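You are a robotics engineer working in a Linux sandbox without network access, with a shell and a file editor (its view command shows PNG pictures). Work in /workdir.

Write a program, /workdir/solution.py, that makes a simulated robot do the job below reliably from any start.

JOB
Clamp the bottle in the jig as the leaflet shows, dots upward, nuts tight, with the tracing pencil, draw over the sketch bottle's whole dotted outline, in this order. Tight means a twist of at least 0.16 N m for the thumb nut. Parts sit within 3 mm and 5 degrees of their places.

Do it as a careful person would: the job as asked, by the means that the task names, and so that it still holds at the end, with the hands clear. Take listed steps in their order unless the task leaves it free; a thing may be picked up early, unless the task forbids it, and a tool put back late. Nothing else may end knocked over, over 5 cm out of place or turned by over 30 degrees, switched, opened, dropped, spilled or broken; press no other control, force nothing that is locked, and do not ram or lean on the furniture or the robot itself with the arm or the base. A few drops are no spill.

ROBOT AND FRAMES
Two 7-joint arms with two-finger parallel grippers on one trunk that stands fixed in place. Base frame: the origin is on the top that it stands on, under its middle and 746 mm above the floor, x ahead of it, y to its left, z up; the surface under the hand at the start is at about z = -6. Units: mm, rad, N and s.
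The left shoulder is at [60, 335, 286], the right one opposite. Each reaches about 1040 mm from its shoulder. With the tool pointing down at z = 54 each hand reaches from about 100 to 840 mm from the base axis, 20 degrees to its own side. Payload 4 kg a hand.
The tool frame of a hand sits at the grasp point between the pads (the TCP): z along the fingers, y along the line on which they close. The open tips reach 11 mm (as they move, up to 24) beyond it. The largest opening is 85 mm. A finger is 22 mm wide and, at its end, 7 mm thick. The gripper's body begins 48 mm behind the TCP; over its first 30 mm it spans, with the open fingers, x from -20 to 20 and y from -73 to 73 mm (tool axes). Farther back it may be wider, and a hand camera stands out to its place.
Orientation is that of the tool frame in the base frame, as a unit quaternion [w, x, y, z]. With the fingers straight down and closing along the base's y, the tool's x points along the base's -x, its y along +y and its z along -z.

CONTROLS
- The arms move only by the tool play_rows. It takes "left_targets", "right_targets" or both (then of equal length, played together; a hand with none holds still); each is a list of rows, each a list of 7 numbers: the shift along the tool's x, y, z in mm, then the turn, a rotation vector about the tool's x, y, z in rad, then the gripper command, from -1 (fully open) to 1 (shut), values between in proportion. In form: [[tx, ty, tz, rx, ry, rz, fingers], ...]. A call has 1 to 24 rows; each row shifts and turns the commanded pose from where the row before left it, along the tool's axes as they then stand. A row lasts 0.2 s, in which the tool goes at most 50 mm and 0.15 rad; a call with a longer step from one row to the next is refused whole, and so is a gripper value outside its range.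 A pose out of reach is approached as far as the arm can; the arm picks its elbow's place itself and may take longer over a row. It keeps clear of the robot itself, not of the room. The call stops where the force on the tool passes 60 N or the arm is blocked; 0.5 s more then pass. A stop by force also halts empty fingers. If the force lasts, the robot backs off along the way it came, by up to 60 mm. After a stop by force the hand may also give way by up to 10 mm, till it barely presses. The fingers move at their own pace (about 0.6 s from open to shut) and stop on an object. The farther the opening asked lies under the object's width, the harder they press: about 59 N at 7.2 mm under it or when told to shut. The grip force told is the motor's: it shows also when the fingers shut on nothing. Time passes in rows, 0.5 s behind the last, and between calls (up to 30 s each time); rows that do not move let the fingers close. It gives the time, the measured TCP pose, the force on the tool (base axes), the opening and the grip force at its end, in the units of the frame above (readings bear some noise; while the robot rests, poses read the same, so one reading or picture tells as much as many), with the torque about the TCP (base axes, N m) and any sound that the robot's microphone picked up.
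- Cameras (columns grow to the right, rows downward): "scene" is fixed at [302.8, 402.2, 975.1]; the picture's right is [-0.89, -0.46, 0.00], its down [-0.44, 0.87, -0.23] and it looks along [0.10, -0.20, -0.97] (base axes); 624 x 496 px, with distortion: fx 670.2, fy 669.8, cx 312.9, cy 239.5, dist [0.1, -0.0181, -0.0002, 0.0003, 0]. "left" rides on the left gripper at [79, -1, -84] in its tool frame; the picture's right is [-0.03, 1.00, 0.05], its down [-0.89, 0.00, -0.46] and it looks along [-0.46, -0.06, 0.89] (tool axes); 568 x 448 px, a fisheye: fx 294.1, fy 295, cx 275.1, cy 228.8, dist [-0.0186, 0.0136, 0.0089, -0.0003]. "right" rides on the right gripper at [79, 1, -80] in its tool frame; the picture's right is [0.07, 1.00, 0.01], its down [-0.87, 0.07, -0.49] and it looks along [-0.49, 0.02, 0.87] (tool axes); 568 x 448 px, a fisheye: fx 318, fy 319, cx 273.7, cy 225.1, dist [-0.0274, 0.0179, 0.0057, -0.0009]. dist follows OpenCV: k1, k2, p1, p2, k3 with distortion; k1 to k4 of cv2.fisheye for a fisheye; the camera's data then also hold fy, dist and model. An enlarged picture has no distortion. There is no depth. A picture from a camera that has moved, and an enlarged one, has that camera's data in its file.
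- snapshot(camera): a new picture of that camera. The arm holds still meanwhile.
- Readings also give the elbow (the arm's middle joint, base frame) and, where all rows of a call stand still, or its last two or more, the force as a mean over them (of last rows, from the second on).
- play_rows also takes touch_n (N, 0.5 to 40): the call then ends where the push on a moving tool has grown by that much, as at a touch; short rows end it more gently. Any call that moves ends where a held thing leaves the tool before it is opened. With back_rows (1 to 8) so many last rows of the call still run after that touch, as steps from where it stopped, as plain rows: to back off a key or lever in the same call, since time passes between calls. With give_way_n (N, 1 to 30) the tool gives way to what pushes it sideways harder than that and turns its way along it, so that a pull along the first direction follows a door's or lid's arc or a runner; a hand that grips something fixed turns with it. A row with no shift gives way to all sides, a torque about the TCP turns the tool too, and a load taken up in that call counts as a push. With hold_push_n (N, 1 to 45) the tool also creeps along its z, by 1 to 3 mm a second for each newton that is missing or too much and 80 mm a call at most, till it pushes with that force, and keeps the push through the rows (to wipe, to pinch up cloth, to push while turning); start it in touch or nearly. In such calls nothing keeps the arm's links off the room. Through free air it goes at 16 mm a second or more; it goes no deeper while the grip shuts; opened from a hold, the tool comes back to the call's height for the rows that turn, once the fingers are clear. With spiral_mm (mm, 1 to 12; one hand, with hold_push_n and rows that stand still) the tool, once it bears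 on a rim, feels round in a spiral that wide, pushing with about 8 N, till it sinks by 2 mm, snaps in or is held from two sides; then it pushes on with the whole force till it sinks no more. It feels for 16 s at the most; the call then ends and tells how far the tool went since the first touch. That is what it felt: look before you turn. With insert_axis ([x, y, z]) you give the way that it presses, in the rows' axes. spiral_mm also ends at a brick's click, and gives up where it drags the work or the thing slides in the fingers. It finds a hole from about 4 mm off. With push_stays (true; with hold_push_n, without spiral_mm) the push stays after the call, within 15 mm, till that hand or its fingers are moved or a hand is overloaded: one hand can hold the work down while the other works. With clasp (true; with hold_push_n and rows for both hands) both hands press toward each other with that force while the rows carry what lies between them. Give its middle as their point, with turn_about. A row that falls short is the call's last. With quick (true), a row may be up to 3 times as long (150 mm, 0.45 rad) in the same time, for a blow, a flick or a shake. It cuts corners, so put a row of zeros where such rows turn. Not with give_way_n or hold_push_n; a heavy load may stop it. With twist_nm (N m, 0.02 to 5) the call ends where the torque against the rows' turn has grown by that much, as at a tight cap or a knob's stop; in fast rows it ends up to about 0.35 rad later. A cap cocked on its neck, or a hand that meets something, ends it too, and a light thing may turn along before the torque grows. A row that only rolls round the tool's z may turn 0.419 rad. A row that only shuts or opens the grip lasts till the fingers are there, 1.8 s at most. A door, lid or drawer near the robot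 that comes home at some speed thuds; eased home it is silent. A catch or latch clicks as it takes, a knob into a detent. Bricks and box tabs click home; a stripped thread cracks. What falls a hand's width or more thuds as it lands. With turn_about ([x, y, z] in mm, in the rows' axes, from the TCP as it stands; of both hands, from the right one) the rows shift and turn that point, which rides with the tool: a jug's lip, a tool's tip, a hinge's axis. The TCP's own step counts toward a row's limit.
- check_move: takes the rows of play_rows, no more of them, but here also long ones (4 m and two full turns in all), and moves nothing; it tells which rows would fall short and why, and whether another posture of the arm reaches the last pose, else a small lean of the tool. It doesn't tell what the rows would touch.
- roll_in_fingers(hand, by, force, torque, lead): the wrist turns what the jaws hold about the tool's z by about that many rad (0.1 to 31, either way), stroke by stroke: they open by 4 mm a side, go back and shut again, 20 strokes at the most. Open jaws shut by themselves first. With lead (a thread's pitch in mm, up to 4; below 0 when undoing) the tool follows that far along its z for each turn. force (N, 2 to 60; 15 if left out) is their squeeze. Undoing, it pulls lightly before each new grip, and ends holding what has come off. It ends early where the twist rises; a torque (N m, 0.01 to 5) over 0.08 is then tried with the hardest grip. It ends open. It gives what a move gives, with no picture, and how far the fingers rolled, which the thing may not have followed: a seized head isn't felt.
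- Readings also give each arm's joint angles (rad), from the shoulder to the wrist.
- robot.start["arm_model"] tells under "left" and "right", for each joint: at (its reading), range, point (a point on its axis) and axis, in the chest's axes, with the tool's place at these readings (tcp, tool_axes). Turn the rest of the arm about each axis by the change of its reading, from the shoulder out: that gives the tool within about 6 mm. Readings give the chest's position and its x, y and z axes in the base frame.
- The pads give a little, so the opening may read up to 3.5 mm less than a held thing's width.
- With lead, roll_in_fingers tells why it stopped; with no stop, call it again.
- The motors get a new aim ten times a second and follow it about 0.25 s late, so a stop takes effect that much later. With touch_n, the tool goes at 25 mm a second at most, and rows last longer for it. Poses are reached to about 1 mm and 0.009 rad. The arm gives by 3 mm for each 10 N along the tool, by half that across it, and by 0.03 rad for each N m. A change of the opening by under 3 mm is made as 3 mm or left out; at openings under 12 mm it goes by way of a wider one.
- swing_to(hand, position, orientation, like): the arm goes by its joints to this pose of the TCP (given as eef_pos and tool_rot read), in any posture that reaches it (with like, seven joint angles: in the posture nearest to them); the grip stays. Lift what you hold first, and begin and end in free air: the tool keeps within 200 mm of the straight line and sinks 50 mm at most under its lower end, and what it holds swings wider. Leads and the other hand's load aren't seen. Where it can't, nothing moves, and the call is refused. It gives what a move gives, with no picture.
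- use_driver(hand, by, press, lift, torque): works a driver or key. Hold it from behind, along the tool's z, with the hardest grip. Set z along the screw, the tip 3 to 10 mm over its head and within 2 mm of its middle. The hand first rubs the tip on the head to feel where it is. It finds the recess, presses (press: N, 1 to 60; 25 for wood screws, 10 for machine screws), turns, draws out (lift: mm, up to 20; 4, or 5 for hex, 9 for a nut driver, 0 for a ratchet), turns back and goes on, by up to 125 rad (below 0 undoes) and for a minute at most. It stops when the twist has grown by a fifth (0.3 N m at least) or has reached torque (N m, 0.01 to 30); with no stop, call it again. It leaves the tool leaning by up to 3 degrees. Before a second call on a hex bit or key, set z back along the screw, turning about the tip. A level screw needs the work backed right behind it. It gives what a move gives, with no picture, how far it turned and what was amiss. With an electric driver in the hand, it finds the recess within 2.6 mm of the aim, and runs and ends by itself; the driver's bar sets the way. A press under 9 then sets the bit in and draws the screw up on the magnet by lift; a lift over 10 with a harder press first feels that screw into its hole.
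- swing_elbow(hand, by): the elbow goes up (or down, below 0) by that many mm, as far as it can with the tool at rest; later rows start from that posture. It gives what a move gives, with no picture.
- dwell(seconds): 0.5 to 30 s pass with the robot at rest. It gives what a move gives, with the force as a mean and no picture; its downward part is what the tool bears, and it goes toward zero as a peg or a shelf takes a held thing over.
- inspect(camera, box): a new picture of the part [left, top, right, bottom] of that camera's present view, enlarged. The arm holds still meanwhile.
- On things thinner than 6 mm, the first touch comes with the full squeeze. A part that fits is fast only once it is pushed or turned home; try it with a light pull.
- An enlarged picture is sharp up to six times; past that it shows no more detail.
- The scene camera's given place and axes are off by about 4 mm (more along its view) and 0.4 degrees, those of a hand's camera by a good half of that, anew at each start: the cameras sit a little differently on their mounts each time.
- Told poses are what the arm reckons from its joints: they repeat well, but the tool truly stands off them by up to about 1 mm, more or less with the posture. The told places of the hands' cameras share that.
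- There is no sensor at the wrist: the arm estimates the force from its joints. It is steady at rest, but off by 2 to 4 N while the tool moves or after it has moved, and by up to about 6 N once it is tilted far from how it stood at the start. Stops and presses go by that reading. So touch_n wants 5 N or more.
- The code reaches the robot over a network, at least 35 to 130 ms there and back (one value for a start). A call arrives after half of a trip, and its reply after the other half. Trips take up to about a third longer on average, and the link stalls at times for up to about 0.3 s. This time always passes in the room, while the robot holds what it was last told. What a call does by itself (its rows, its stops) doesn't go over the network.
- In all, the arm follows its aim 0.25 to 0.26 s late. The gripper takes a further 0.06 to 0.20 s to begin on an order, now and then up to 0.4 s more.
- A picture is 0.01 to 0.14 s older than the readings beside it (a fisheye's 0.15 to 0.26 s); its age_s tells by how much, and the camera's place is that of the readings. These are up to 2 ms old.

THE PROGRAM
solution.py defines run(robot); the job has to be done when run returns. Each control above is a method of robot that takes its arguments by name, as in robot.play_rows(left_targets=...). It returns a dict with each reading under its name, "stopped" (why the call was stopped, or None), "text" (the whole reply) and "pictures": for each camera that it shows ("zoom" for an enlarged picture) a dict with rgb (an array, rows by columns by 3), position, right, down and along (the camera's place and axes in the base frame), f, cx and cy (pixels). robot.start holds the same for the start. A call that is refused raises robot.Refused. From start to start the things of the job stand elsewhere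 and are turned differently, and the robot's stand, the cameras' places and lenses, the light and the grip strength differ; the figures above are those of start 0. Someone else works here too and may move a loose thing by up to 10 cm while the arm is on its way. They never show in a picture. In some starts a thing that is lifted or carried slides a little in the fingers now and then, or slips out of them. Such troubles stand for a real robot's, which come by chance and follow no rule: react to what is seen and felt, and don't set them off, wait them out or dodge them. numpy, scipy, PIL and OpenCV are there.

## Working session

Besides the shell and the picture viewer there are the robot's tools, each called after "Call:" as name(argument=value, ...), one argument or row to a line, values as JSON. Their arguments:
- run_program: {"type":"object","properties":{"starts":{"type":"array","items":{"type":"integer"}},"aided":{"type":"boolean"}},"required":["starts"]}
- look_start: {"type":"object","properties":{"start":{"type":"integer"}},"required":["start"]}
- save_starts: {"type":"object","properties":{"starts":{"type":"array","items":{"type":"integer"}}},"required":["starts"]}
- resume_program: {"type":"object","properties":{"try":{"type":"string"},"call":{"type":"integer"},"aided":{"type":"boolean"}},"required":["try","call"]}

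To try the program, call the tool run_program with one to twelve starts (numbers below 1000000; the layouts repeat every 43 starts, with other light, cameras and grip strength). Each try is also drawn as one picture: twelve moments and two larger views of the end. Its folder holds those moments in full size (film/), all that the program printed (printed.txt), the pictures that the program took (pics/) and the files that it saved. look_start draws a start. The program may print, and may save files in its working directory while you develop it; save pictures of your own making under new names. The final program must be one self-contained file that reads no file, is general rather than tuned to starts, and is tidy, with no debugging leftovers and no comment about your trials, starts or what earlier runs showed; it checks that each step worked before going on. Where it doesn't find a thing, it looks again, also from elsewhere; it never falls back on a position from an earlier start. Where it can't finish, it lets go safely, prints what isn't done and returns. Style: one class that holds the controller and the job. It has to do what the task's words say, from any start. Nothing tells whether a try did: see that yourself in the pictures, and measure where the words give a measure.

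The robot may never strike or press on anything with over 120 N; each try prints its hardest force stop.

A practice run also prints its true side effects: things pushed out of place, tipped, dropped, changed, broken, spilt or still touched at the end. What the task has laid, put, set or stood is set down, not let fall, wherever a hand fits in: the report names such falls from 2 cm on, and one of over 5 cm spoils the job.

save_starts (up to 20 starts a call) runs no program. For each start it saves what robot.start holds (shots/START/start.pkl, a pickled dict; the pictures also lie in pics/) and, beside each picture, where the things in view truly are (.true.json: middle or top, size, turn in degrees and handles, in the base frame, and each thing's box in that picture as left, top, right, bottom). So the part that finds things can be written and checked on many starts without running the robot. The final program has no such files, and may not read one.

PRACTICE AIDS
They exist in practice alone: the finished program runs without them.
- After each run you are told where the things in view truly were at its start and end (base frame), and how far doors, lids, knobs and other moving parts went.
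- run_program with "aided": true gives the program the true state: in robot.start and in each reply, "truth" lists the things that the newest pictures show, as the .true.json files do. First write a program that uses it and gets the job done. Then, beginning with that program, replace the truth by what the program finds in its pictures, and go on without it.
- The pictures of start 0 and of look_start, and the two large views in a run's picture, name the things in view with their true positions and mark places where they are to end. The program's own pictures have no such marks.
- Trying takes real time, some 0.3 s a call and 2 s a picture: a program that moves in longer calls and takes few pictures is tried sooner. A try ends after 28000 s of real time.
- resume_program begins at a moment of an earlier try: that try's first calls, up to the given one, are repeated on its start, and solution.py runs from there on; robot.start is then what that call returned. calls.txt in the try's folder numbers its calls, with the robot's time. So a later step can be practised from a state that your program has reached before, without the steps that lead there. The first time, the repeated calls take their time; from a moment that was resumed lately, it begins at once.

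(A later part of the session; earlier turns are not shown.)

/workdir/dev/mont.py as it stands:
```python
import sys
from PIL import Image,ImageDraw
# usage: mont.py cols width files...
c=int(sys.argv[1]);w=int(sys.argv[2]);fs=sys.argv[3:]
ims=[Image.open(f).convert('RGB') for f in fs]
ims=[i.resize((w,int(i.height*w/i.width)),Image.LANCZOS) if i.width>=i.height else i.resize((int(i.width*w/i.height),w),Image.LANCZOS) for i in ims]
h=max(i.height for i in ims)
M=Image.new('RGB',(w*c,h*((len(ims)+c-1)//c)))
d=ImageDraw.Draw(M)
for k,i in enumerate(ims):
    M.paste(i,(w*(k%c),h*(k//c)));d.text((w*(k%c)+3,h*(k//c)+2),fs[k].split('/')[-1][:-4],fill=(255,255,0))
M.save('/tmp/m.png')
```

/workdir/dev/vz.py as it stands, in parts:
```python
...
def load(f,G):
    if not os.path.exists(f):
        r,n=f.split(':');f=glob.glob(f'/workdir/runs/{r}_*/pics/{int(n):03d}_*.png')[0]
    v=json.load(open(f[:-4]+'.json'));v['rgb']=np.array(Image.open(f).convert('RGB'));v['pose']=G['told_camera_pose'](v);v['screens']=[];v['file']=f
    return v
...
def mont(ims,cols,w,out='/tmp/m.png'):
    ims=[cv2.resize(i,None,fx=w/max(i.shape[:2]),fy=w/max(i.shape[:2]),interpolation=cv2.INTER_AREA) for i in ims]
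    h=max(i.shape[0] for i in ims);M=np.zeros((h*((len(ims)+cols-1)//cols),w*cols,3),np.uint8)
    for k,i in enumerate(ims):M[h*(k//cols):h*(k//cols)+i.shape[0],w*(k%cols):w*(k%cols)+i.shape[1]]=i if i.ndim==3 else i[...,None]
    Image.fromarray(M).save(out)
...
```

Call:
run_program(
  starts=[292281,913324,204310,191570,465937,648888,31226,473888,294620,464880,20482,533418],
)

```text
start 292281: the program ran to its end; ended at 2044 s after 1818 calls; force stops 0; side effects: none; picture: runs/050_start292281/film.png
truly, at the start (base frame, mm): jig base middle [373.0, -267.0, 42.0], turned -163.0 degrees; belly chock middle [300.0, 54.0, 7.0], turned 32.0 degrees; neck chock middle [427.0, -438.0, 12.0], turned -17.0 degrees; sketch bottle middle [581.0, -445.0, 31.0], turned -35.0 degrees; clamp bar middle [44.0, -189.0, 4.0], turned -13.0 degrees; thumb nut middle [401.0, -98.0, -1.0], turned 96.0 degrees; thumb nut middle [142.0, 30.0, -1.0], turned 10.0 degrees; tracing pencil middle [560.0, -282.0, 60.0], turned -172.0 degrees; sketching leaflet middle [572.0, -20.0, 117.0], turned -41.0 degrees; bottle rest middle [586.0, -437.0, 9.0], turned -125.0 degrees; pencil block middle [560.0, -282.0, 15.0], turned -56.0 degrees
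truly, at the end (base frame, mm): jig base middle [399.0, -236.0, 42.0], turned 174.0 degrees; belly chock middle [355.0, -231.0, 27.0], turned 174.0 degrees; neck chock middle [464.0, -243.0, 32.0], turned 174.0 degrees; sketch bottle middle [398.0, -236.0, 52.0], turned -97.0 degrees; clamp bar middle [464.0, -243.0, 64.0], turned -6.0 degrees; thumb nut middle [459.0, -280.0, 83.0], turned -79.0 degrees; thumb nut middle [468.0, -206.0, 83.0], turned -150.0 degrees; tracing pencil middle [559.0, -282.0, 60.0], turned -157.0 degrees; pencil block middle [559.0, -282.0, 15.0], turned -56.0 degrees; sketching leaflet middle [572.0, -20.0, 117.0], turned -41.0 degrees; bottle rest middle [586.0, -437.0, 9.0], turned -125.0 degrees
The bottle is clamped, its outline is traced and the pencil is back in its block.

start 913324: the program ran to its end; ended at 1982 s after 1702 calls; force stops 0; side effects: none; picture: runs/050_start913324/film.png
truly, at the start (base frame, mm): jig base middle [300.0, -229.0, 43.0], turned -50.0 degrees; belly chock middle [193.0, -16.0, 8.0], turned 140.0 degrees; neck chock middle [283.0, -490.0, 13.0], turned -13.0 degrees; sketch bottle middle [543.0, -465.0, 31.0], turned -28.0 degrees; clamp bar middle [384.0, -137.0, 5.0], turned -35.0 degrees; thumb nut middle [132.0, -286.0, 0.0], turned -106.0 degrees; thumb nut middle [146.0, -105.0, 0.0], turned 34.0 degrees; tracing pencil middle [458.0, -319.0, 61.0], turned 120.0 degrees; sketching leaflet middle [547.0, -2.0, 121.0], turned -56.0 degrees; bottle rest middle [547.0, -456.0, 10.0], turned -118.0 degrees; pencil block middle [458.0, -319.0, 16.0], turned -58.0 degrees
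truly, at the end (base frame, mm): jig base middle [302.0, -228.0, 43.0], turned -51.0 degrees; belly chock middle [329.0, -262.0, 28.0], turned 129.0 degrees; neck chock middle [261.0, -177.0, 33.0], turned 129.0 degrees; sketch bottle middle [302.0, -228.0, 52.0], turned 39.0 degrees; clamp bar middle [261.0, -177.0, 65.0], turned -51.0 degrees; thumb nut middle [232.0, -200.0, 84.0], turned -159.0 degrees; thumb nut middle [290.0, -154.0, 84.0], turned -35.0 degrees; tracing pencil middle [458.0, -322.0, 61.0], turned -50.0 degrees; pencil block middle [458.0, -321.0, 16.0], turned -58.0 degrees; bottle rest middle [547.0, -456.0, 10.0], turned -118.0 degrees; sketching leaflet middle [547.0, -2.0, 121.0], turned -56.0 degrees
The bottle is clamped, its outline is traced and the pencil is back in its block.

start 204310: the program ran to its end; ended at 2322 s after 2062 calls; force stops 0; side effects: none; picture: runs/050_start204310/film.png
truly, at the start (base frame, mm): jig base middle [162.0, 84.0, 43.0], turned 87.0 degrees; belly chock middle [271.0, -85.0, 8.0], turned 0.0 degrees; neck chock middle [277.0, 151.0, 13.0], turned -1.0 degrees; sketch bottle middle [219.0, 311.0, 32.0], turned 100.0 degrees; clamp bar middle [64.0, -232.0, 5.0], turned -59.0 degrees; thumb nut middle [160.0, -71.0, 0.0], turned -7.0 degrees; thumb nut middle [61.0, -60.0, 0.0], turned -176.0 degrees; tracing pencil middle [47.0, 171.0, 61.0], turned -151.0 degrees
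truly, at the end (base frame, mm): jig base middle [161.0, 84.0, 43.0], turned 87.0 degrees; belly chock middle [164.0, 128.0, 28.0], turned 87.0 degrees; neck chock middle [158.0, 20.0, 33.0], turned -93.0 degrees; sketch bottle middle [162.0, 84.0, 53.0], turned 177.0 degrees; clamp bar middle [158.0, 19.0, 65.0], turned 87.0 degrees; thumb nut middle [121.0, 21.0, 84.0], turned 89.0 degrees; thumb nut middle [195.0, 18.0, 84.0], turned -101.0 degrees; tracing pencil middle [46.0, 171.0, 61.0], turned -118.0 degrees; art brush middle [-134.0, 656.0, 115.0], turned -155.0 degrees; art brush middle [-144.0, 663.0, 117.0], turned -153.0 degrees; art brush middle [-145.0, 680.0, 117.0], turned 160.0 degrees; art brush middle [-138.0, 690.0, 117.0], turned 128.0 degrees; sketching brush holder middle [-125.0, 673.0, 66.0], turned 110.0 degrees; pencil block middle [47.0, 171.0, 16.0], turned 69.0 degrees; acrylic tub middle [-278.0, 598.0, 29.0], turned 102.0 degrees; bottle rest middle [210.0, 309.0, 10.0], turned 10.0 degrees
The bottle is clamped, its outline is traced and the pencil is back in its block.

start 191570: the program ran to its end; ended at 2016 s after 1761 calls; force stops 0; side effects: none; picture: runs/050_start191570/film.png
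truly, at the start (base frame, mm): jig base middle [314.0, -186.0, 48.0], turned 8.0 degrees; belly chock middle [385.0, 115.0, 13.0], turned 172.0 degrees; neck chock middle [289.0, 101.0, 18.0], turned -173.0 degrees; sketch bottle middle [389.0, -444.0, 37.0], turned -71.0 degrees; clamp bar middle [179.0, -359.0, 10.0], turned -38.0 degrees; thumb nut middle [319.0, -59.0, 5.0], turned -13.0 degrees; thumb nut middle [394.0, 20.0, 5.0], turned 176.0 degrees; tracing pencil middle [397.0, -304.0, 66.0], turned 167.0 degrees; bottle rest middle [398.0, -441.0, 15.0], turned -161.0 degrees; sketching leaflet middle [592.0, -53.0, 126.0], turned -98.0 degrees; pencil block middle [397.0, -304.0, 21.0], turned -114.0 degrees; art brush middle [629.0, -777.0, 119.0], turned -24.0 degrees; art brush middle [605.0, -802.0, 121.0], turned -102.0 degrees; art brush middle [630.0, -790.0, 121.0], turned -22.0 degrees; art brush middle [617.0, -802.0, 121.0], turned -70.0 degrees; sketching brush holder middle [610.0, -782.0, 71.0], turned -119.0 degrees
truly, at the end (base frame, mm): jig base middle [321.0, -184.0, 48.0], turned 7.0 degrees; belly chock middle [365.0, -179.0, 33.0], turned -173.0 degrees; neck chock middle [256.0, -192.0, 38.0], turned 7.0 degrees; sketch bottle middle [321.0, -184.0, 58.0], turned 97.0 degrees; clamp bar middle [256.0, -192.0, 70.0], turned -173.0 degrees; thumb nut middle [252.0, -155.0, 89.0], turned -25.0 degrees; thumb nut middle [261.0, -229.0, 89.0], turned 164.0 degrees; tracing pencil middle [397.0, -304.0, 66.0], turned 85.0 degrees; pencil block middle [397.0, -304.0, 21.0], turned -114.0 degrees; bottle rest middle [398.0, -441.0, 15.0], turned -161.0 degrees; sketching leaflet middle [592.0, -53.0, 126.0], turned -98.0 degrees
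The bottle is clamped, its outline is traced and the pencil is back in its block.

start 465937: the program ran to its end; ended at 1892 s after 1782 calls; force stops 0; side effects: none; picture: runs/050_start465937/film.png
truly, at the start (base frame, mm): jig base middle [228.0, -23.0, 46.0], turned 81.0 degrees; belly chock middle [170.0, 222.0, 11.0], turned -108.0 degrees; neck chock middle [376.0, 211.0, 16.0], turned -145.0 degrees; sketch bottle middle [218.0, -381.0, 35.0], turned -81.0 degrees; clamp bar middle [26.0, -138.0, 8.0], turned -107.0 degrees; thumb nut middle [411.0, -93.0, 3.0], turned -2.0 degrees; thumb nut middle [347.0, -11.0, 3.0], turned -79.0 degrees; tracing pencil middle [295.0, -218.0, 64.0], turned -144.0 degrees; sketching leaflet middle [563.0, -71.0, 130.0], turned -85.0 degrees; art brush middle [635.0, -639.0, 111.0], turned -16.0 degrees; art brush middle [638.0, -651.0, 113.0], turned -14.0 degrees; acrylic tub middle [717.0, -462.0, 36.0], turned -157.0 degrees; art brush middle [616.0, -665.0, 113.0], turned -94.0 degrees; art brush middle [627.0, -663.0, 113.0], turned -62.0 degrees; pencil block middle [295.0, -218.0, 19.0], turned -77.0 degrees; bottle rest middle [228.0, -380.0, 13.0], turned -171.0 degrees
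truly, at the end (base frame, mm): jig base middle [227.0, -23.0, 46.0], turned 81.0 degrees; belly chock middle [234.0, 21.0, 31.0], turned -99.0 degrees; neck chock middle [216.0, -87.0, 36.0], turned -99.0 degrees; sketch bottle middle [227.0, -23.0, 56.0], turned 171.0 degrees; clamp bar middle [216.0, -88.0, 68.0], turned -99.0 degrees; thumb nut middle [180.0, -81.0, 87.0], turned 41.0 degrees; thumb nut middle [253.0, -93.0, 87.0], turned -32.0 degrees; tracing pencil middle [294.0, -217.0, 64.0], turned 103.0 degrees; pencil block middle [294.0, -217.0, 19.0], turned -77.0 degrees; sketching leaflet middle [563.0, -71.0, 130.0], turned -85.0 degrees; bottle rest middle [227.0, -379.0, 13.0], turned -171.0 degrees
The bottle is clamped, its outline is traced and the pencil is back in its block.

start 648888: the program ran to its end; ended at 1933 s after 1815 calls; force stops 0; side effects: none; picture: runs/050_start648888/film.png
truly, at the start (base frame, mm): jig base middle [334.0, 269.0, 45.0], turned -141.0 degrees; belly chock middle [135.0, 204.0, 10.0], turned -21.0 degrees; neck chock middle [475.0, 358.0, 15.0], turned 64.0 degrees; sketch bottle middle [152.0, 2.0, 34.0], turned -150.0 degrees; clamp bar middle [398.0, 457.0, 7.0], turned -49.0 degrees; thumb nut middle [639.0, 447.0, 2.0], turned 149.0 degrees; thumb nut middle [655.0, 367.0, 2.0], turned -150.0 degrees; tracing pencil middle [273.0, 86.0, 63.0], turned -71.0 degrees; sketching leaflet middle [520.0, 54.0, 130.0], turned -128.0 degrees; pencil block middle [273.0, 86.0, 18.0], turned -113.0 degrees; bottle rest middle [157.0, -7.0, 12.0], turned 120.0 degrees
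truly, at the end (base frame, mm): jig base middle [334.0, 270.0, 45.0], turned -141.0 degrees; belly chock middle [299.0, 242.0, 30.0], turned -141.0 degrees; neck chock middle [385.0, 310.0, 35.0], turned -141.0 degrees; sketch bottle middle [334.0, 269.0, 55.0], turned -52.0 degrees; clamp bar middle [385.0, 310.0, 67.0], turned -141.0 degrees; thumb nut middle [408.0, 281.0, 86.0], turned -4.0 degrees; thumb nut middle [362.0, 339.0, 86.0], turned 44.0 degrees; tracing pencil middle [272.0, 87.0, 63.0], turned -104.0 degrees; pencil block middle [272.0, 87.0, 18.0], turned -112.0 degrees; sketching leaflet middle [520.0, 54.0, 130.0], turned -128.0 degrees; bottle rest middle [157.0, -6.0, 12.0], turned 120.0 degrees; sketching brush holder middle [170.0, -391.0, 65.0], turned -123.0 degrees; acrylic tub middle [339.0, -425.0, 31.0], turned -109.0 degrees
The bottle is clamped, its outline is traced and the pencil is back in its block.

start 31226: the program ran to its end; ended at 2047 s after 1824 calls; force stops 0; side effects: none; picture: runs/050_start31226/film.png
truly, at the start (base frame, mm): jig base middle [379.0, -269.0, 48.0], turned -133.0 degrees; belly chock middle [226.0, -205.0, 13.0], turned -78.0 degrees; neck chock middle [392.0, -477.0, 18.0], turned -49.0 degrees; sketch bottle middle [504.0, -538.0, 36.0], turned -22.0 degrees; clamp bar middle [168.0, -77.0, 10.0], turned 95.0 degrees; thumb nut middle [260.0, -106.0, 5.0], turned -91.0 degrees; thumb nut middle [300.0, 138.0, 5.0], turned -96.0 degrees; tracing pencil middle [507.0, -354.0, 66.0], turned -38.0 degrees; sketching leaflet middle [575.0, -5.0, 137.0], turned -43.0 degrees; pencil block middle [507.0, -354.0, 21.0], turned -62.0 degrees; bottle rest middle [507.0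, -529.0, 15.0], turned -112.0 degrees
truly, at the end (base frame, mm): jig base middle [379.0, -269.0, 48.0], turned -133.0 degrees; belly chock middle [349.0, -302.0, 33.0], turned -133.0 degrees; neck chock middle [423.0, -222.0, 38.0], turned -133.0 degrees; sketch bottle middle [378.0, -270.0, 57.0], turned -43.0 degrees; clamp bar middle [423.0, -221.0, 70.0], turned 47.0 degrees; thumb nut middle [450.0, -247.0, 89.0], turned 103.0 degrees; thumb nut middle [396.0, -196.0, 89.0], turned 104.0 degrees; tracing pencil middle [507.0, -354.0, 66.0], turned -2.0 degrees; pencil block middle [507.0, -354.0, 21.0], turned -62.0 degrees; bottle rest middle [508.0, -529.0, 15.0], turned -112.0 degrees; sketching leaflet middle [575.0, -5.0, 137.0], turned -43.0 degrees
The bottle is clamped, its outline is traced and the pencil is back in its block.

start 473888: the program ran to its end; ended at 1819 s after 1701 calls; force stops 0; side effects: none; picture: runs/050_start473888/film.png
truly, at the start (base frame, mm): jig base middle [286.0, 290.0, 44.0], turned 72.0 degrees; belly chock middle [363.0, 510.0, 9.0], turned -18.0 degrees; neck chock middle [457.0, 200.0, 14.0], turned 171.0 degrees; sketch bottle middle [140.0, 66.0, 33.0], turned -160.0 degrees; clamp bar middle [378.0, 89.0, 6.0], turned 126.0 degrees; thumb nut middle [661.0, 261.0, 1.0], turned -58.0 degrees; thumb nut middle [439.0, 547.0, 1.0], turned 15.0 degrees; tracing pencil middle [312.0, -3.0, 62.0], turned -142.0 degrees; pencil block middle [312.0, -3.0, 17.0], turned -133.0 degrees; sketching leaflet middle [572.0, -35.0, 121.0], turned -137.0 degrees; bottle rest middle [144.0, 57.0, 11.0], turned 110.0 degrees
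truly, at the end (base frame, mm): jig base middle [285.0, 289.0, 44.0], turned 72.0 degrees; belly chock middle [299.0, 331.0, 29.0], turned -108.0 degrees; neck chock middle [264.0, 227.0, 34.0], turned -108.0 degrees; sketch bottle middle [285.0, 289.0, 54.0], turned 162.0 degrees; clamp bar middle [265.0, 227.0, 66.0], turned -108.0 degrees; thumb nut middle [230.0, 239.0, 85.0], turned 52.0 degrees; thumb nut middle [300.0, 216.0, 85.0], turned 67.0 degrees; tracing pencil middle [311.0, -3.0, 62.0], turned 51.0 degrees; bottle rest middle [144.0, 57.0, 11.0], turned 110.0 degrees; pencil block middle [311.0, -3.0, 17.0], turned -133.0 degrees
The bottle is clamped, its outline is traced and the pencil is back in its block.

start 294620: the program ran to its end; ended at 2174 s after 1876 calls; force stops 0; side effects: none; picture: runs/050_start294620/film.png
truly, at the start (base frame, mm): jig base middle [320.0, -281.0, 40.0], turned -43.0 degrees; belly chock middle [97.0, -126.0, 5.0], turned -28.0 degrees; neck chock middle [425.0, -142.0, 10.0], turned 26.0 degrees; sketch bottle middle [566.0, -432.0, 29.0], turned -22.0 degrees; clamp bar middle [164.0, -9.0, 2.0], turned -118.0 degrees; thumb nut middle [93.0, 34.0, -3.0], turned 14.0 degrees; thumb nut middle [220.0, -123.0, -3.0], turned -80.0 degrees; tracing pencil middle [532.0, -296.0, 58.0], turned -123.0 degrees; sketching leaflet middle [543.0, -10.0, 115.0], turned -40.0 degrees; pencil block middle [532.0, -296.0, 13.0], turned -45.0 degrees; bottle rest middle [570.0, -423.0, 7.0], turned -112.0 degrees
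truly, at the end (base frame, mm): jig base middle [320.0, -282.0, 40.0], turned -43.0 degrees; belly chock middle [353.0, -312.0, 25.0], turned -43.0 degrees; neck chock middle [273.0, -237.0, 30.0], turned -43.0 degrees; sketch bottle middle [321.0, -282.0, 50.0], turned 47.0 degrees; clamp bar middle [272.0, -237.0, 62.0], turned 137.0 degrees; thumb nut middle [247.0, -264.0, 81.0], turned -50.0 degrees; thumb nut middle [298.0, -210.0, 81.0], turned -151.0 degrees; tracing pencil middle [531.0, -296.0, 58.0], turned 140.0 degrees; pencil block middle [531.0, -296.0, 13.0], turned -46.0 degrees; bottle rest middle [570.0, -424.0, 7.0], turned -112.0 degrees; sketching leaflet middle [543.0, -10.0, 115.0], turned -40.0 degrees
The bottle is clamped, its outline is traced and the pencil is back in its block.

start 464880: the program ran to its end; ended at 2355 s after 2086 calls; force stops 0; side effects: none; picture: runs/050_start464880/film.png
truly, at the start (base frame, mm): jig base middle [272.0, -250.0, 46.0], turned -166.0 degrees; belly chock middle [495.0, -454.0, 11.0], turned 120.0 degrees; neck chock middle [84.0, -73.0, 16.0], turned -90.0 degrees; sketch bottle middle [289.0, -584.0, 35.0], turned -98.0 degrees; clamp bar middle [215.0, 2.0, 8.0], turned 56.0 degrees; thumb nut middle [386.0, -67.0, 3.0], turned 2.0 degrees; thumb nut middle [307.0, -45.0, 3.0], turned 122.0 degrees; tracing pencil middle [319.0, -395.0, 64.0], turned 57.0 degrees; sketching leaflet middle [554.0, -109.0, 139.0], turned -83.0 degrees; bottle rest middle [299.0, -585.0, 13.0], turned 172.0 degrees; art brush middle [659.0, -824.0, 133.0], turned 31.0 degrees; art brush middle [661.0, -844.0, 133.0], turned -20.0 degrees; pencil block middle [319.0, -395.0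, 19.0], turned -68.0 degrees; sketching brush holder middle [639.0, -836.0, 77.0], turned -70.0 degrees; acrylic tub middle [763.0, -606.0, 31.0], turned -100.0 degrees; acrylic tub middle [744.0, -752.0, 31.0], turned -75.0 degrees
truly, at the end (base frame, mm): jig base middle [300.0, -235.0, 46.0], turned 173.0 degrees; belly chock middle [257.0, -230.0, 31.0], turned -7.0 degrees; neck chock middle [365.0, -243.0, 36.0], turned 173.0 degrees; sketch bottle middle [300.0, -235.0, 56.0], turned -98.0 degrees; clamp bar middle [365.0, -243.0, 68.0], turned -7.0 degrees; thumb nut middle [369.0, -206.0, 87.0], turned -112.0 degrees; thumb nut middle [361.0, -279.0, 87.0], turned -93.0 degrees; tracing pencil middle [318.0, -395.0, 64.0], turned -128.0 degrees; pencil block middle [318.0, -395.0, 19.0], turned -68.0 degrees; sketching leaflet middle [554.0, -109.0, 139.0], turned -83.0 degrees; bottle rest middle [299.0, -584.0, 13.0], turned 172.0 degrees; cottage chimney middle [76.0, 880.0, 28.0], turned -83.0 degrees
The bottle is clamped, its outline is traced and the pencil is back in its block.

start 20482: the program ran to its end; ended at 1834 s after 1686 calls; force stops 0; side effects: none; picture: runs/050_start20482/film.png
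truly, at the start (base frame, mm): jig base middle [414.0, 69.0, 45.0], turned -178.0 degrees; belly chock middle [299.0, 244.0, 10.0], turned -20.0 degrees; neck chock middle [437.0, 213.0, 15.0], turned 111.0 degrees; sketch bottle middle [124.0, 7.0, 34.0], turned 176.0 degrees; clamp bar middle [639.0, -3.0, 7.0], turned 173.0 degrees; thumb nut middle [459.0, -61.0, 2.0], turned 153.0 degrees; thumb nut middle [513.0, -46.0, 2.0], turned -3.0 degrees; tracing pencil middle [237.0, -16.0, 63.0], turned -162.0 degrees; sketching leaflet middle [536.0, -211.0, 121.0], turned 177.0 degrees; pencil block middle [237.0, -16.0, 18.0], turned 168.0 degrees; bottle rest middle [124.0, -2.0, 12.0], turned 87.0 degrees
truly, at the end (base frame, mm): jig base middle [413.0, 69.0, 45.0], turned -178.0 degrees; belly chock middle [369.0, 68.0, 30.0], turned -178.0 degrees; neck chock middle [478.0, 72.0, 35.0], turned 2.0 degrees; sketch bottle middle [413.0, 70.0, 55.0], turned -88.0 degrees; clamp bar middle [478.0, 71.0, 67.0], turned 2.0 degrees; thumb nut middle [477.0, 108.0, 86.0], turned -26.0 degrees; thumb nut middle [479.0, 34.0, 86.0], turned -164.0 degrees; tracing pencil middle [236.0, -16.0, 63.0], turned 86.0 degrees; pencil block middle [236.0, -16.0, 18.0], turned 168.0 degrees; bottle rest middle [124.0, -2.0, 12.0], turned 86.0 degrees; sketching leaflet middle [536.0, -211.0, 121.0], turned 177.0 degrees
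The bottle is clamped, its outline is traced and the pencil is back in its block.

start 533418: the program ran to its end; ended at 1812 s after 1687 calls; force stops 0; side effects: none; picture: runs/050_start533418/film.png
truly, at the start (base frame, mm): jig base middle [269.0, -247.0, 41.0], turned -90.0 degrees; belly chock middle [102.0, -77.0, 6.0], turned 156.0 degrees; neck chock middle [370.0, -473.0, 11.0], turned -169.0 degrees; sketch bottle middle [164.0, -559.0, 30.0], turned -121.0 degrees; clamp bar middle [386.0, -263.0, 3.0], turned -50.0 degrees; thumb nut middle [389.0, -126.0, -2.0], turned 123.0 degrees; thumb nut middle [319.0, 101.0, -2.0], turned -146.0 degrees; tracing pencil middle [234.0, -416.0, 59.0], turned 27.0 degrees; sketching leaflet middle [578.0, -173.0, 119.0], turned -77.0 degrees; art brush middle [562.0, -841.0, 121.0], turned -121.0 degrees; art brush middle [593.0, -825.0, 119.0], turned -44.0 degrees; art brush middle [591.0, -837.0, 120.0], turned -37.0 degrees; art brush middle [574.0, -845.0, 120.0], turned -89.0 degrees; acrylic tub middle [683.0, -684.0, 31.0], turned -78.0 degrees; sketching brush holder middle [573.0, -823.0, 68.0], turned -138.0 degrees; pencil block middle [234.0, -416.0, 14.0], turned -100.0 degrees
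truly, at the end (base frame, mm): jig base middle [268.0, -247.0, 41.0], turned -91.0 degrees; belly chock middle [267.0, -292.0, 26.0], turned 89.0 degrees; neck chock middle [268.0, -182.0, 31.0], turned -91.0 degrees; sketch bottle middle [268.0, -248.0, 51.0], turned -1.0 degrees; clamp bar middle [268.0, -182.0, 63.0], turned -91.0 degrees; thumb nut middle [305.0, -183.0, 82.0], turned 13.0 degrees; thumb nut middle [231.0, -182.0, 82.0], turned 105.0 degrees; tracing pencil middle [233.0, -417.0, 59.0], turned -160.0 degrees; pencil block middle [233.0, -417.0, 14.0], turned -100.0 degrees; bottle rest middle [172.0, -564.0, 8.0], turned 149.0 degrees; sketching leaflet middle [578.0, -173.0, 119.0], turned -77.0 degrees
The bottle is clamped, its outline is traced and the pencil is back in its block.
```

```bash
cd /workdir/dev; export OMP_NUM_THREADS=1; cat > ends050.py <<'E'
E={
292281:[(399,-236,42,174),(355,-231,27,174),(464,-243,32,174),(398,-236,52,-97),(464,-243,64,-6),(459,-280,83),(468,-206,83)],
913324:[(302,-228,43,-51),(329,-262,28,129),(261,-177,33,129),(302,-228,52,39),(261,-177,65,-51),(232,-200,84),(290,-154,84)],
204310:[(161,84,43,87),(164,128,28,87),(158,20,33,-93),(162,84,53,177),(158,19,65,87),(121,21,84),(195,18,84)],
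191570:[(321,-184,48,7),(365,-179,33,-173),(256,-192,38,7),(321,-184,58,97),(256,-192,70,-173),(252,-155,89),(261,-229,89)],
465937:[(227,-23,46,81),(234,21,31,-99),(216,-87,36,-99),(227,-23,56,171),(216,-88,68,-99),(180,-81,87),(253,-93,87)],
648888:[(334,270,45,-141),(299,242,30,-141),(385,310,35,-141),(334,269,55,-52),(385,310,67,-141),(408,281,86),(362,339,86)],
31226:[(379,-269,48,-133),(349,-302,33,-133),(423,-222,38,-133),(378,-270,57,-43),(423,-221,70,47),(450,-247,89),(396,-196,89)],
473888:[(285,289,44,72),(299,331,29,-108),(264,227,34,-108),(285,289,54,162),(265,227,66,-108),(230,239,85),(300,216,85)],
294620:[(320,-282,40,-43),(353,-312,25,-43),(273,-237,30,-43),(321,-282,50,47),(272,-237,62,137),(247,-264,81),(298,-210,81)],
464880:[(300,-235,46,173),(257,-230,31,-7),(365,-243,36,173),(300,-235,56,-98),(365,-243,68,-7),(369,-206,87),(361,-279,87)],
20482:[(413,69,45,-178),(369,68,30,-178),(478,72,35,2),(413,70,55,-88),(478,71,67,2),(477,108,86),(479,34,86)],
533418:[(268,-247,41,-91),(267,-292,26,89),(268,-182,31,-91),(268,-248,51,-1),(268,-182,63,-91),(305,-183,82),(231,-182,82)],
}
E
python3 gaps.py 050 -p | tee gaps050.txt; cp /tmp/m.png lines050.png
```

```text
292281 fit 0.57 0.84 [ 2.   0.  60.7] dots 44 roll 0.7 len 153 blank 3.1% [(1.0, 14.0, -14.0)]
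      [44  0 35] [-65   0  40] [ 1  0 60] [-65   0  72] [-64  37  91] [-65 -37  91] [0, 0, -1, 0]
913324 fit 0.58 0.85 [ 1.8 -0.  61.5] dots 44 roll 0.6 len 153 blank 1.1% []
      [43  0 35] [-65   0  40] [ 0  0 59] [-65   0  72] [-66 -37  91] [-65  37  91] [0, 0, 0, 0]
204310 fit 0.57 0.86 [ 0.6 -0.2 61.7] dots 44 roll 1.5 len 153 blank 3.0% []
      [44 -1 35] [-64   0  40] [ 0 -1 60] [-65   0  72] [-65  37  91] [-64 -37  91] [0, 0, 0, 0]
191570 fit 0.46 0.82 [ 1.5  0.1 61.5] dots 44 roll 0.6 len 152 blank 4.3% [(1.0, 31.0, -20.0), (1.3, 17.0, -12.0)]
      [44  0 35] [-65   0  40] [ 0  0 60] [-65   0  72] [-65  37  91] [-65 -37  91] [0, 0, 0, 0]
465937 fit 0.57 0.85 [ 0.8  0.2 61.2] dots 44 roll 0.2 len 153 blank 2.9% [(2.0, 24.0, -14.0)]
      [45  0 35] [-65   1  40] [ 0  0 60] [-66   1  72] [-65  37  91] [-65 -37  91] [0, 0, 0, 0]
648888 fit 0.56 0.87 [ 1.2  0.2 61.3] dots 44 roll 1.2 len 152 blank 6.8% [(1.2, 31.0, -20.0)]
      [45  0 35] [-65   1  40] [ 1  1 60] [-65   1  72] [-64  38  91] [-65 -36  91] [0, 0, -1, 0]
31226 fit 0.54 0.86 [ 1.6 -0.1 61.4] dots 44 roll -0.3 len 152 blank 1.5% []
      [45  1 35] [-64   0  40] [ 1  0 59] [-65  -1  72] [-65  37  91] [-65 -37  91] [0, 0, 0, 0]
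473888 fit 0.56 0.83 [ 1.   0.4 61.5] dots 44 roll 0.2 len 152 blank 2.7% []
      [44  0 35] [-65   1  40] [ 0  0 60] [-65   0  72] [-65  37  91] [-65 -37  91] [0, 0, 0, 0]
294620 fit 0.57 0.83 [ 1.8 -0.2 61.7] dots 44 roll 1.9 len 153 blank 4.9% [(1.0, 47.0, -14.0), (1.0, 17.0, -12.0)]
      [45  1 35] [-65   1  40] [ 1  1 60] [-66   0  72] [-66 -37  91] [-65  38  91] [0, 0, 0, 0]
464880 fit 0.52 0.85 [ 0.6  0.1 62. ] dots 44 roll 2.0 len 151 blank 5.9% [(1.2, 23.0, 14.0), (1.8, 27.0, 17.0)]
      [43  0 35] [-65   0  40] [ 0  0 60] [-65   0  72] [-65 -37  91] [-66  36  91] [0, 0, -1, 0]
20482 fit 0.58 0.88 [ 1.4 -0.3 60.8] dots 44 roll 2.6 len 152 blank 2.5% [(1.2, 23.0, -14.0)]
      [44 -1 35] [-65  -1  40] [ 0 -1 60] [-65   0  72] [-65 -37  91] [-65  37  91] [0, 0, 0, 0]
533418 fit 0.54 0.85 [ 1.3 -0.1 62.1] dots 44 roll 0.3 len 152 blank 2.0% []
      [45  0 35] [-65  -1  40] [ 1  0 60] [-65  -1  72] [-65  36  91] [-64 -38  91] [0, 0, 0, 0]
```

View /workdir/dev/lines050.png

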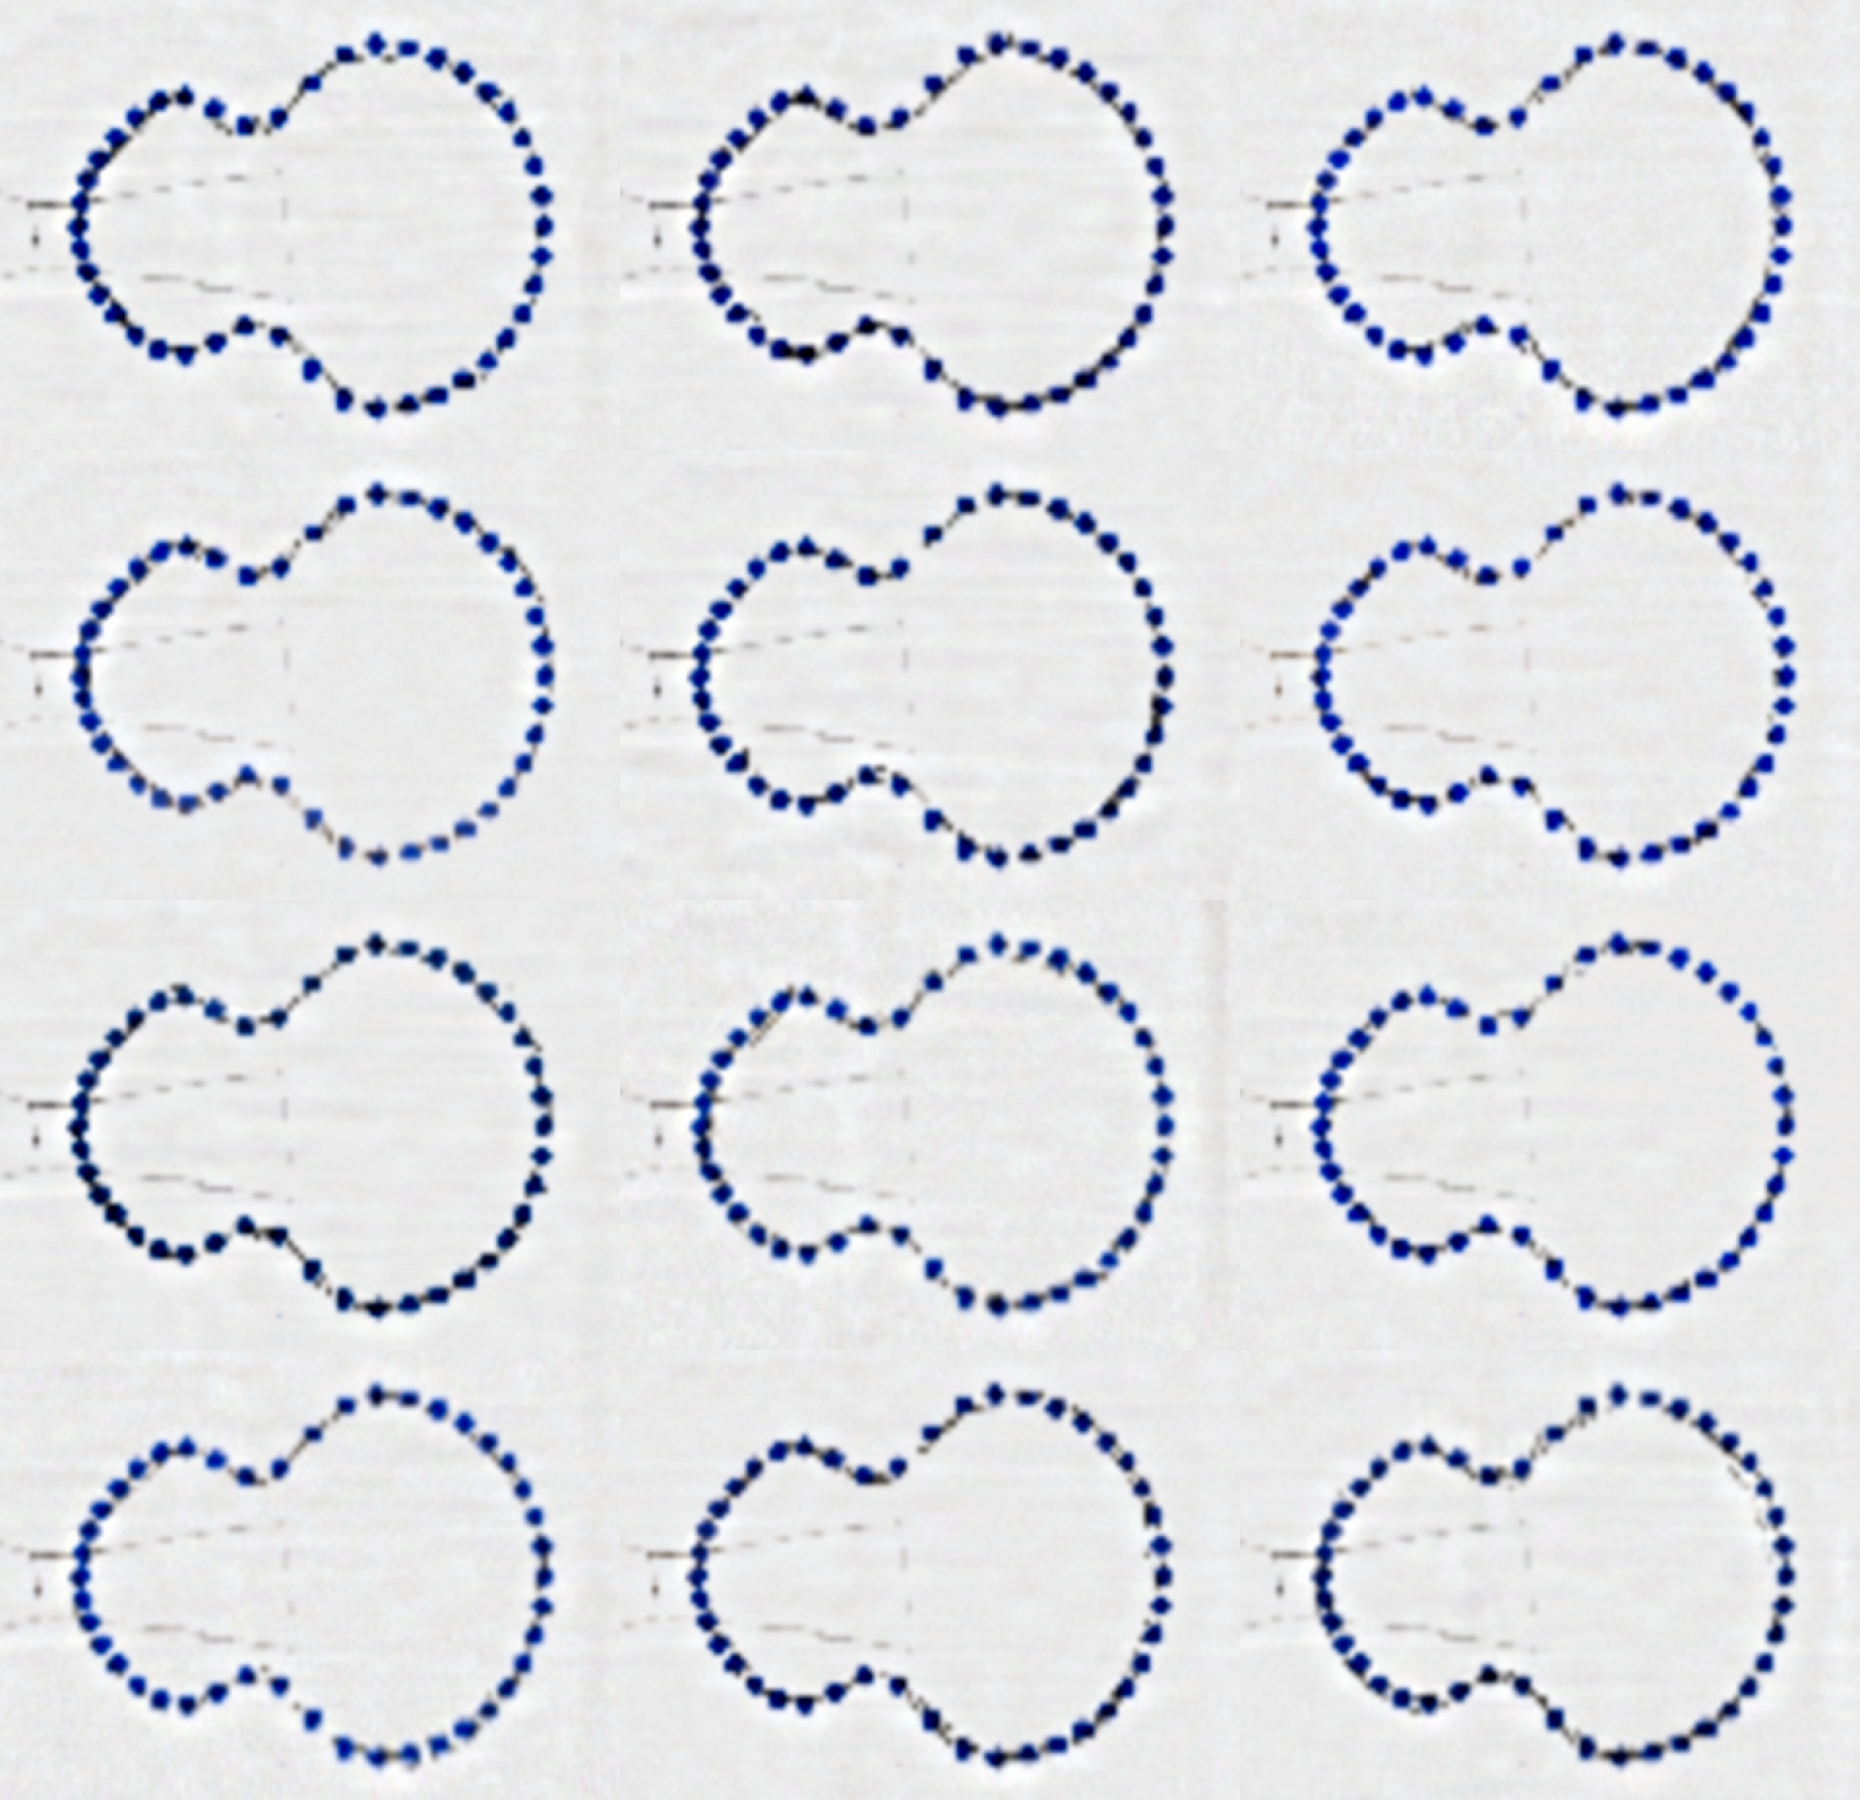

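```bash
cd /workdir/dev; export OMP_NUM_THREADS=1; python3 regskins.py 050 >/dev/null; python3 - <<'E'
import pickle,numpy as np,cv2
from vz import mont
O=pickle.load(open('/tmp/regs050.pkl','rb'));ims=[]
for s,y in((464880,15.5),(465937,-14.5)):
    o=O[s];x=o['dots'][:,0].min()+25
    for sk in(o['regs'][0][1],o['regs'][-1][1],o['top']):
        i,k=int((x+25)/.15),int((y+32)/.15)
        ims.append(cv2.resize(((sk.astype(np.float32)[k-55:k+55,i-55:i+55]-.7)*700).clip(0,255).astype(np.uint8),(440,440),interpolation=cv2.INTER_CUBIC))
mont(ims,3,440)
E
python3 - <<'E'
import glob
for d in sorted(glob.glob('/workdir/runs/049_*')+glob.glob('/workdir/runs/050_*')):
    C=[l.split() for l in open(d+'/calls.txt')];K=[c[3] for c in C]
    seat=[C[i][1] for i in range(3,len(C)) if K[i]=='snapshot' and K[i-1]=='inspect' and K[i-2]=='inspect' and K[i-3]=='dwell' and float(C[i][1])>30]
    print(d.split('/')[-1],len(seat),seat if len(seat)!=6 else '')
E
cd ..; cmp solution.py runs/050_start20482/solution.py && echo "solution.py is the tested file"; grep -nE "open\(|pickle|truth|print\(|^import|^from|^class " solution.py
```

```text
049_start154014 7 ['281.6', '334.8', '343.7', '414.8', '539.7', '590.1', '728.4']
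049_start25809 6 
049_start432204 6 
049_start472973 6 
049_start579063 6 
049_start594513 6 
049_start633747 6 
049_start709314 6 
049_start737255 6 
049_start832544 6 
049_start860264 7 ['138.8', '204.4', '296.2', '359.8', '483.6', '592.4', '660.5']
049_start962967 7 ['199.0', '345.6', '414.9', '504.3', '656.6', '719.7', '795.5']
050_start191570 6 
050_start204310 6 
050_start20482 6 
050_start292281 6 
050_start294620 6 
050_start31226 6 
050_start464880 7 ['305.8', '421.8', '502.2', '569.4', '722.3', '779.0', '836.5']
050_start465937 6 
050_start473888 7 ['168.8', '240.7', '246.7', '309.7', '394.0', '469.7', '546.0']
050_start533418 6 
050_start648888 6 
050_start913324 6 
solution.py is the tested file
5:import itertools
6:from contextlib import contextmanager, suppress
7:from functools import lru_cache, partial
9:import cv2
10:import numpy as np
11:from scipy import ndimage
12:from scipy.optimize import least_squares
13:from scipy.sparse.csgraph import connected_components
14:from scipy.spatial import ConvexHull
15:from scipy.spatial.distance import cdist
16:from scipy.spatial.transform import Rotation
1150:class Trouble(Exception):
1154:class SketchingJob:
2566:                print(f"Stopped, as {reason}. Not done: " + ", ".join(title for title, _ in steps[index:]) + ".")
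2569:            print("The bottle is clamped, its outline is traced and the pencil is back in its block.")
```

View /tmp/m.png

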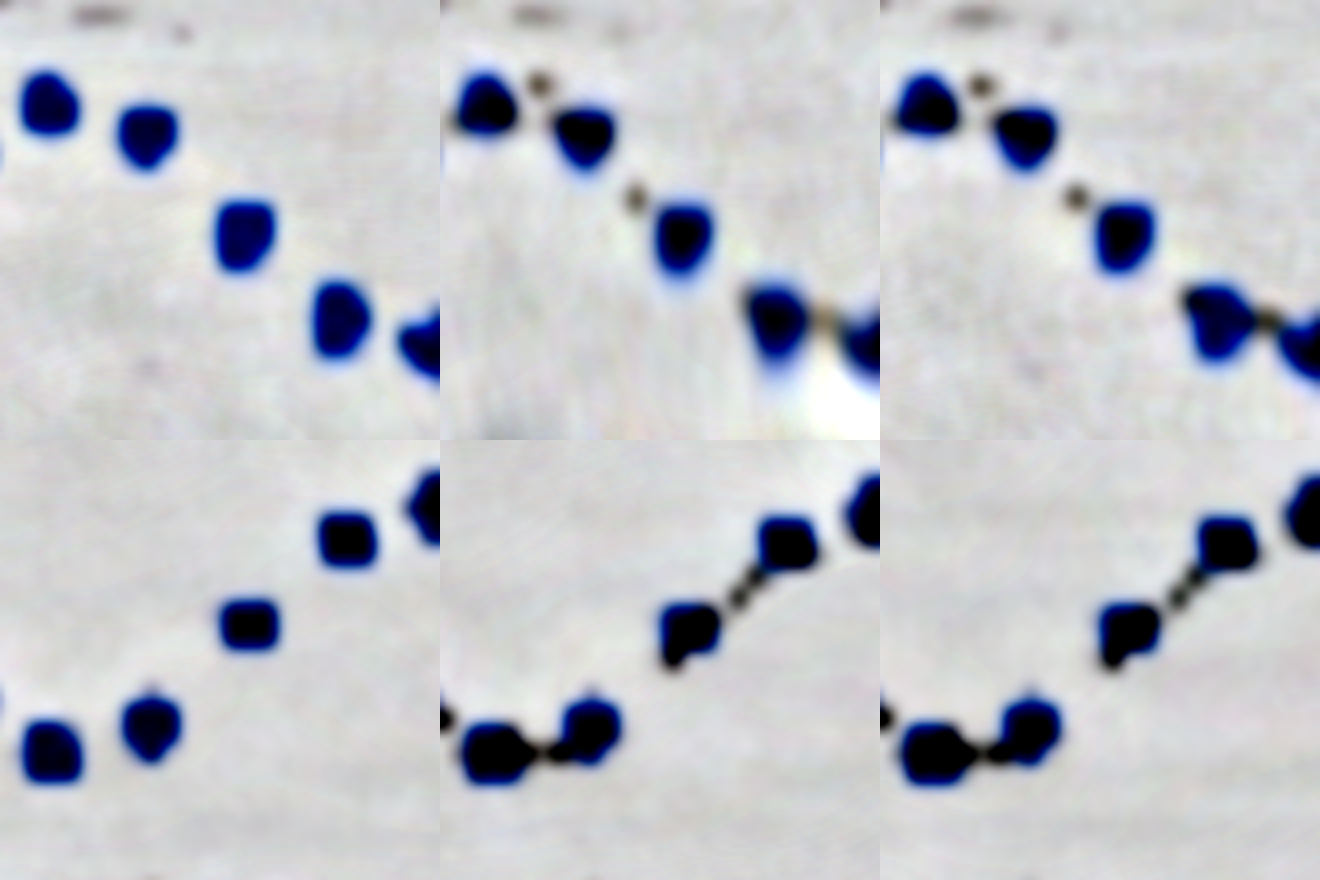

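```bash
cd /workdir/dev; python3 mont.py 7 210 $(python3 - <<'E'
import glob,re
for d in('../runs/050_start464880','../runs/050_start473888'):
    C=[l.split() for l in open(d+'/calls.txt')];K=[c[3] for c in C]
    fs=sorted(glob.glob(d+'/pics/*_zoom.png'),key=lambda f:int(re.findall(r'(\d+)_zoom',f)[0]))
    F=dict(zip([i for i,k in enumerate(K) if k=='inspect'],fs))
    print(*[F[i-1] for i in range(3,len(C)) if K[i-3:i+1]==['dwell','inspect','inspect','snapshot'] and float(C[i][1])>30])
E
)
```

```text
(no output)
```

View /tmp/m.png

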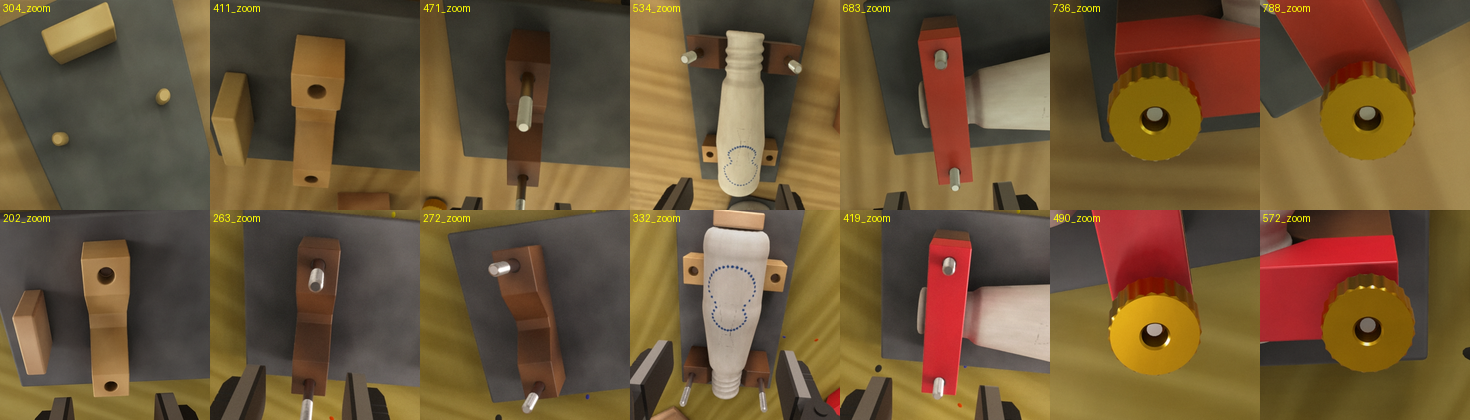

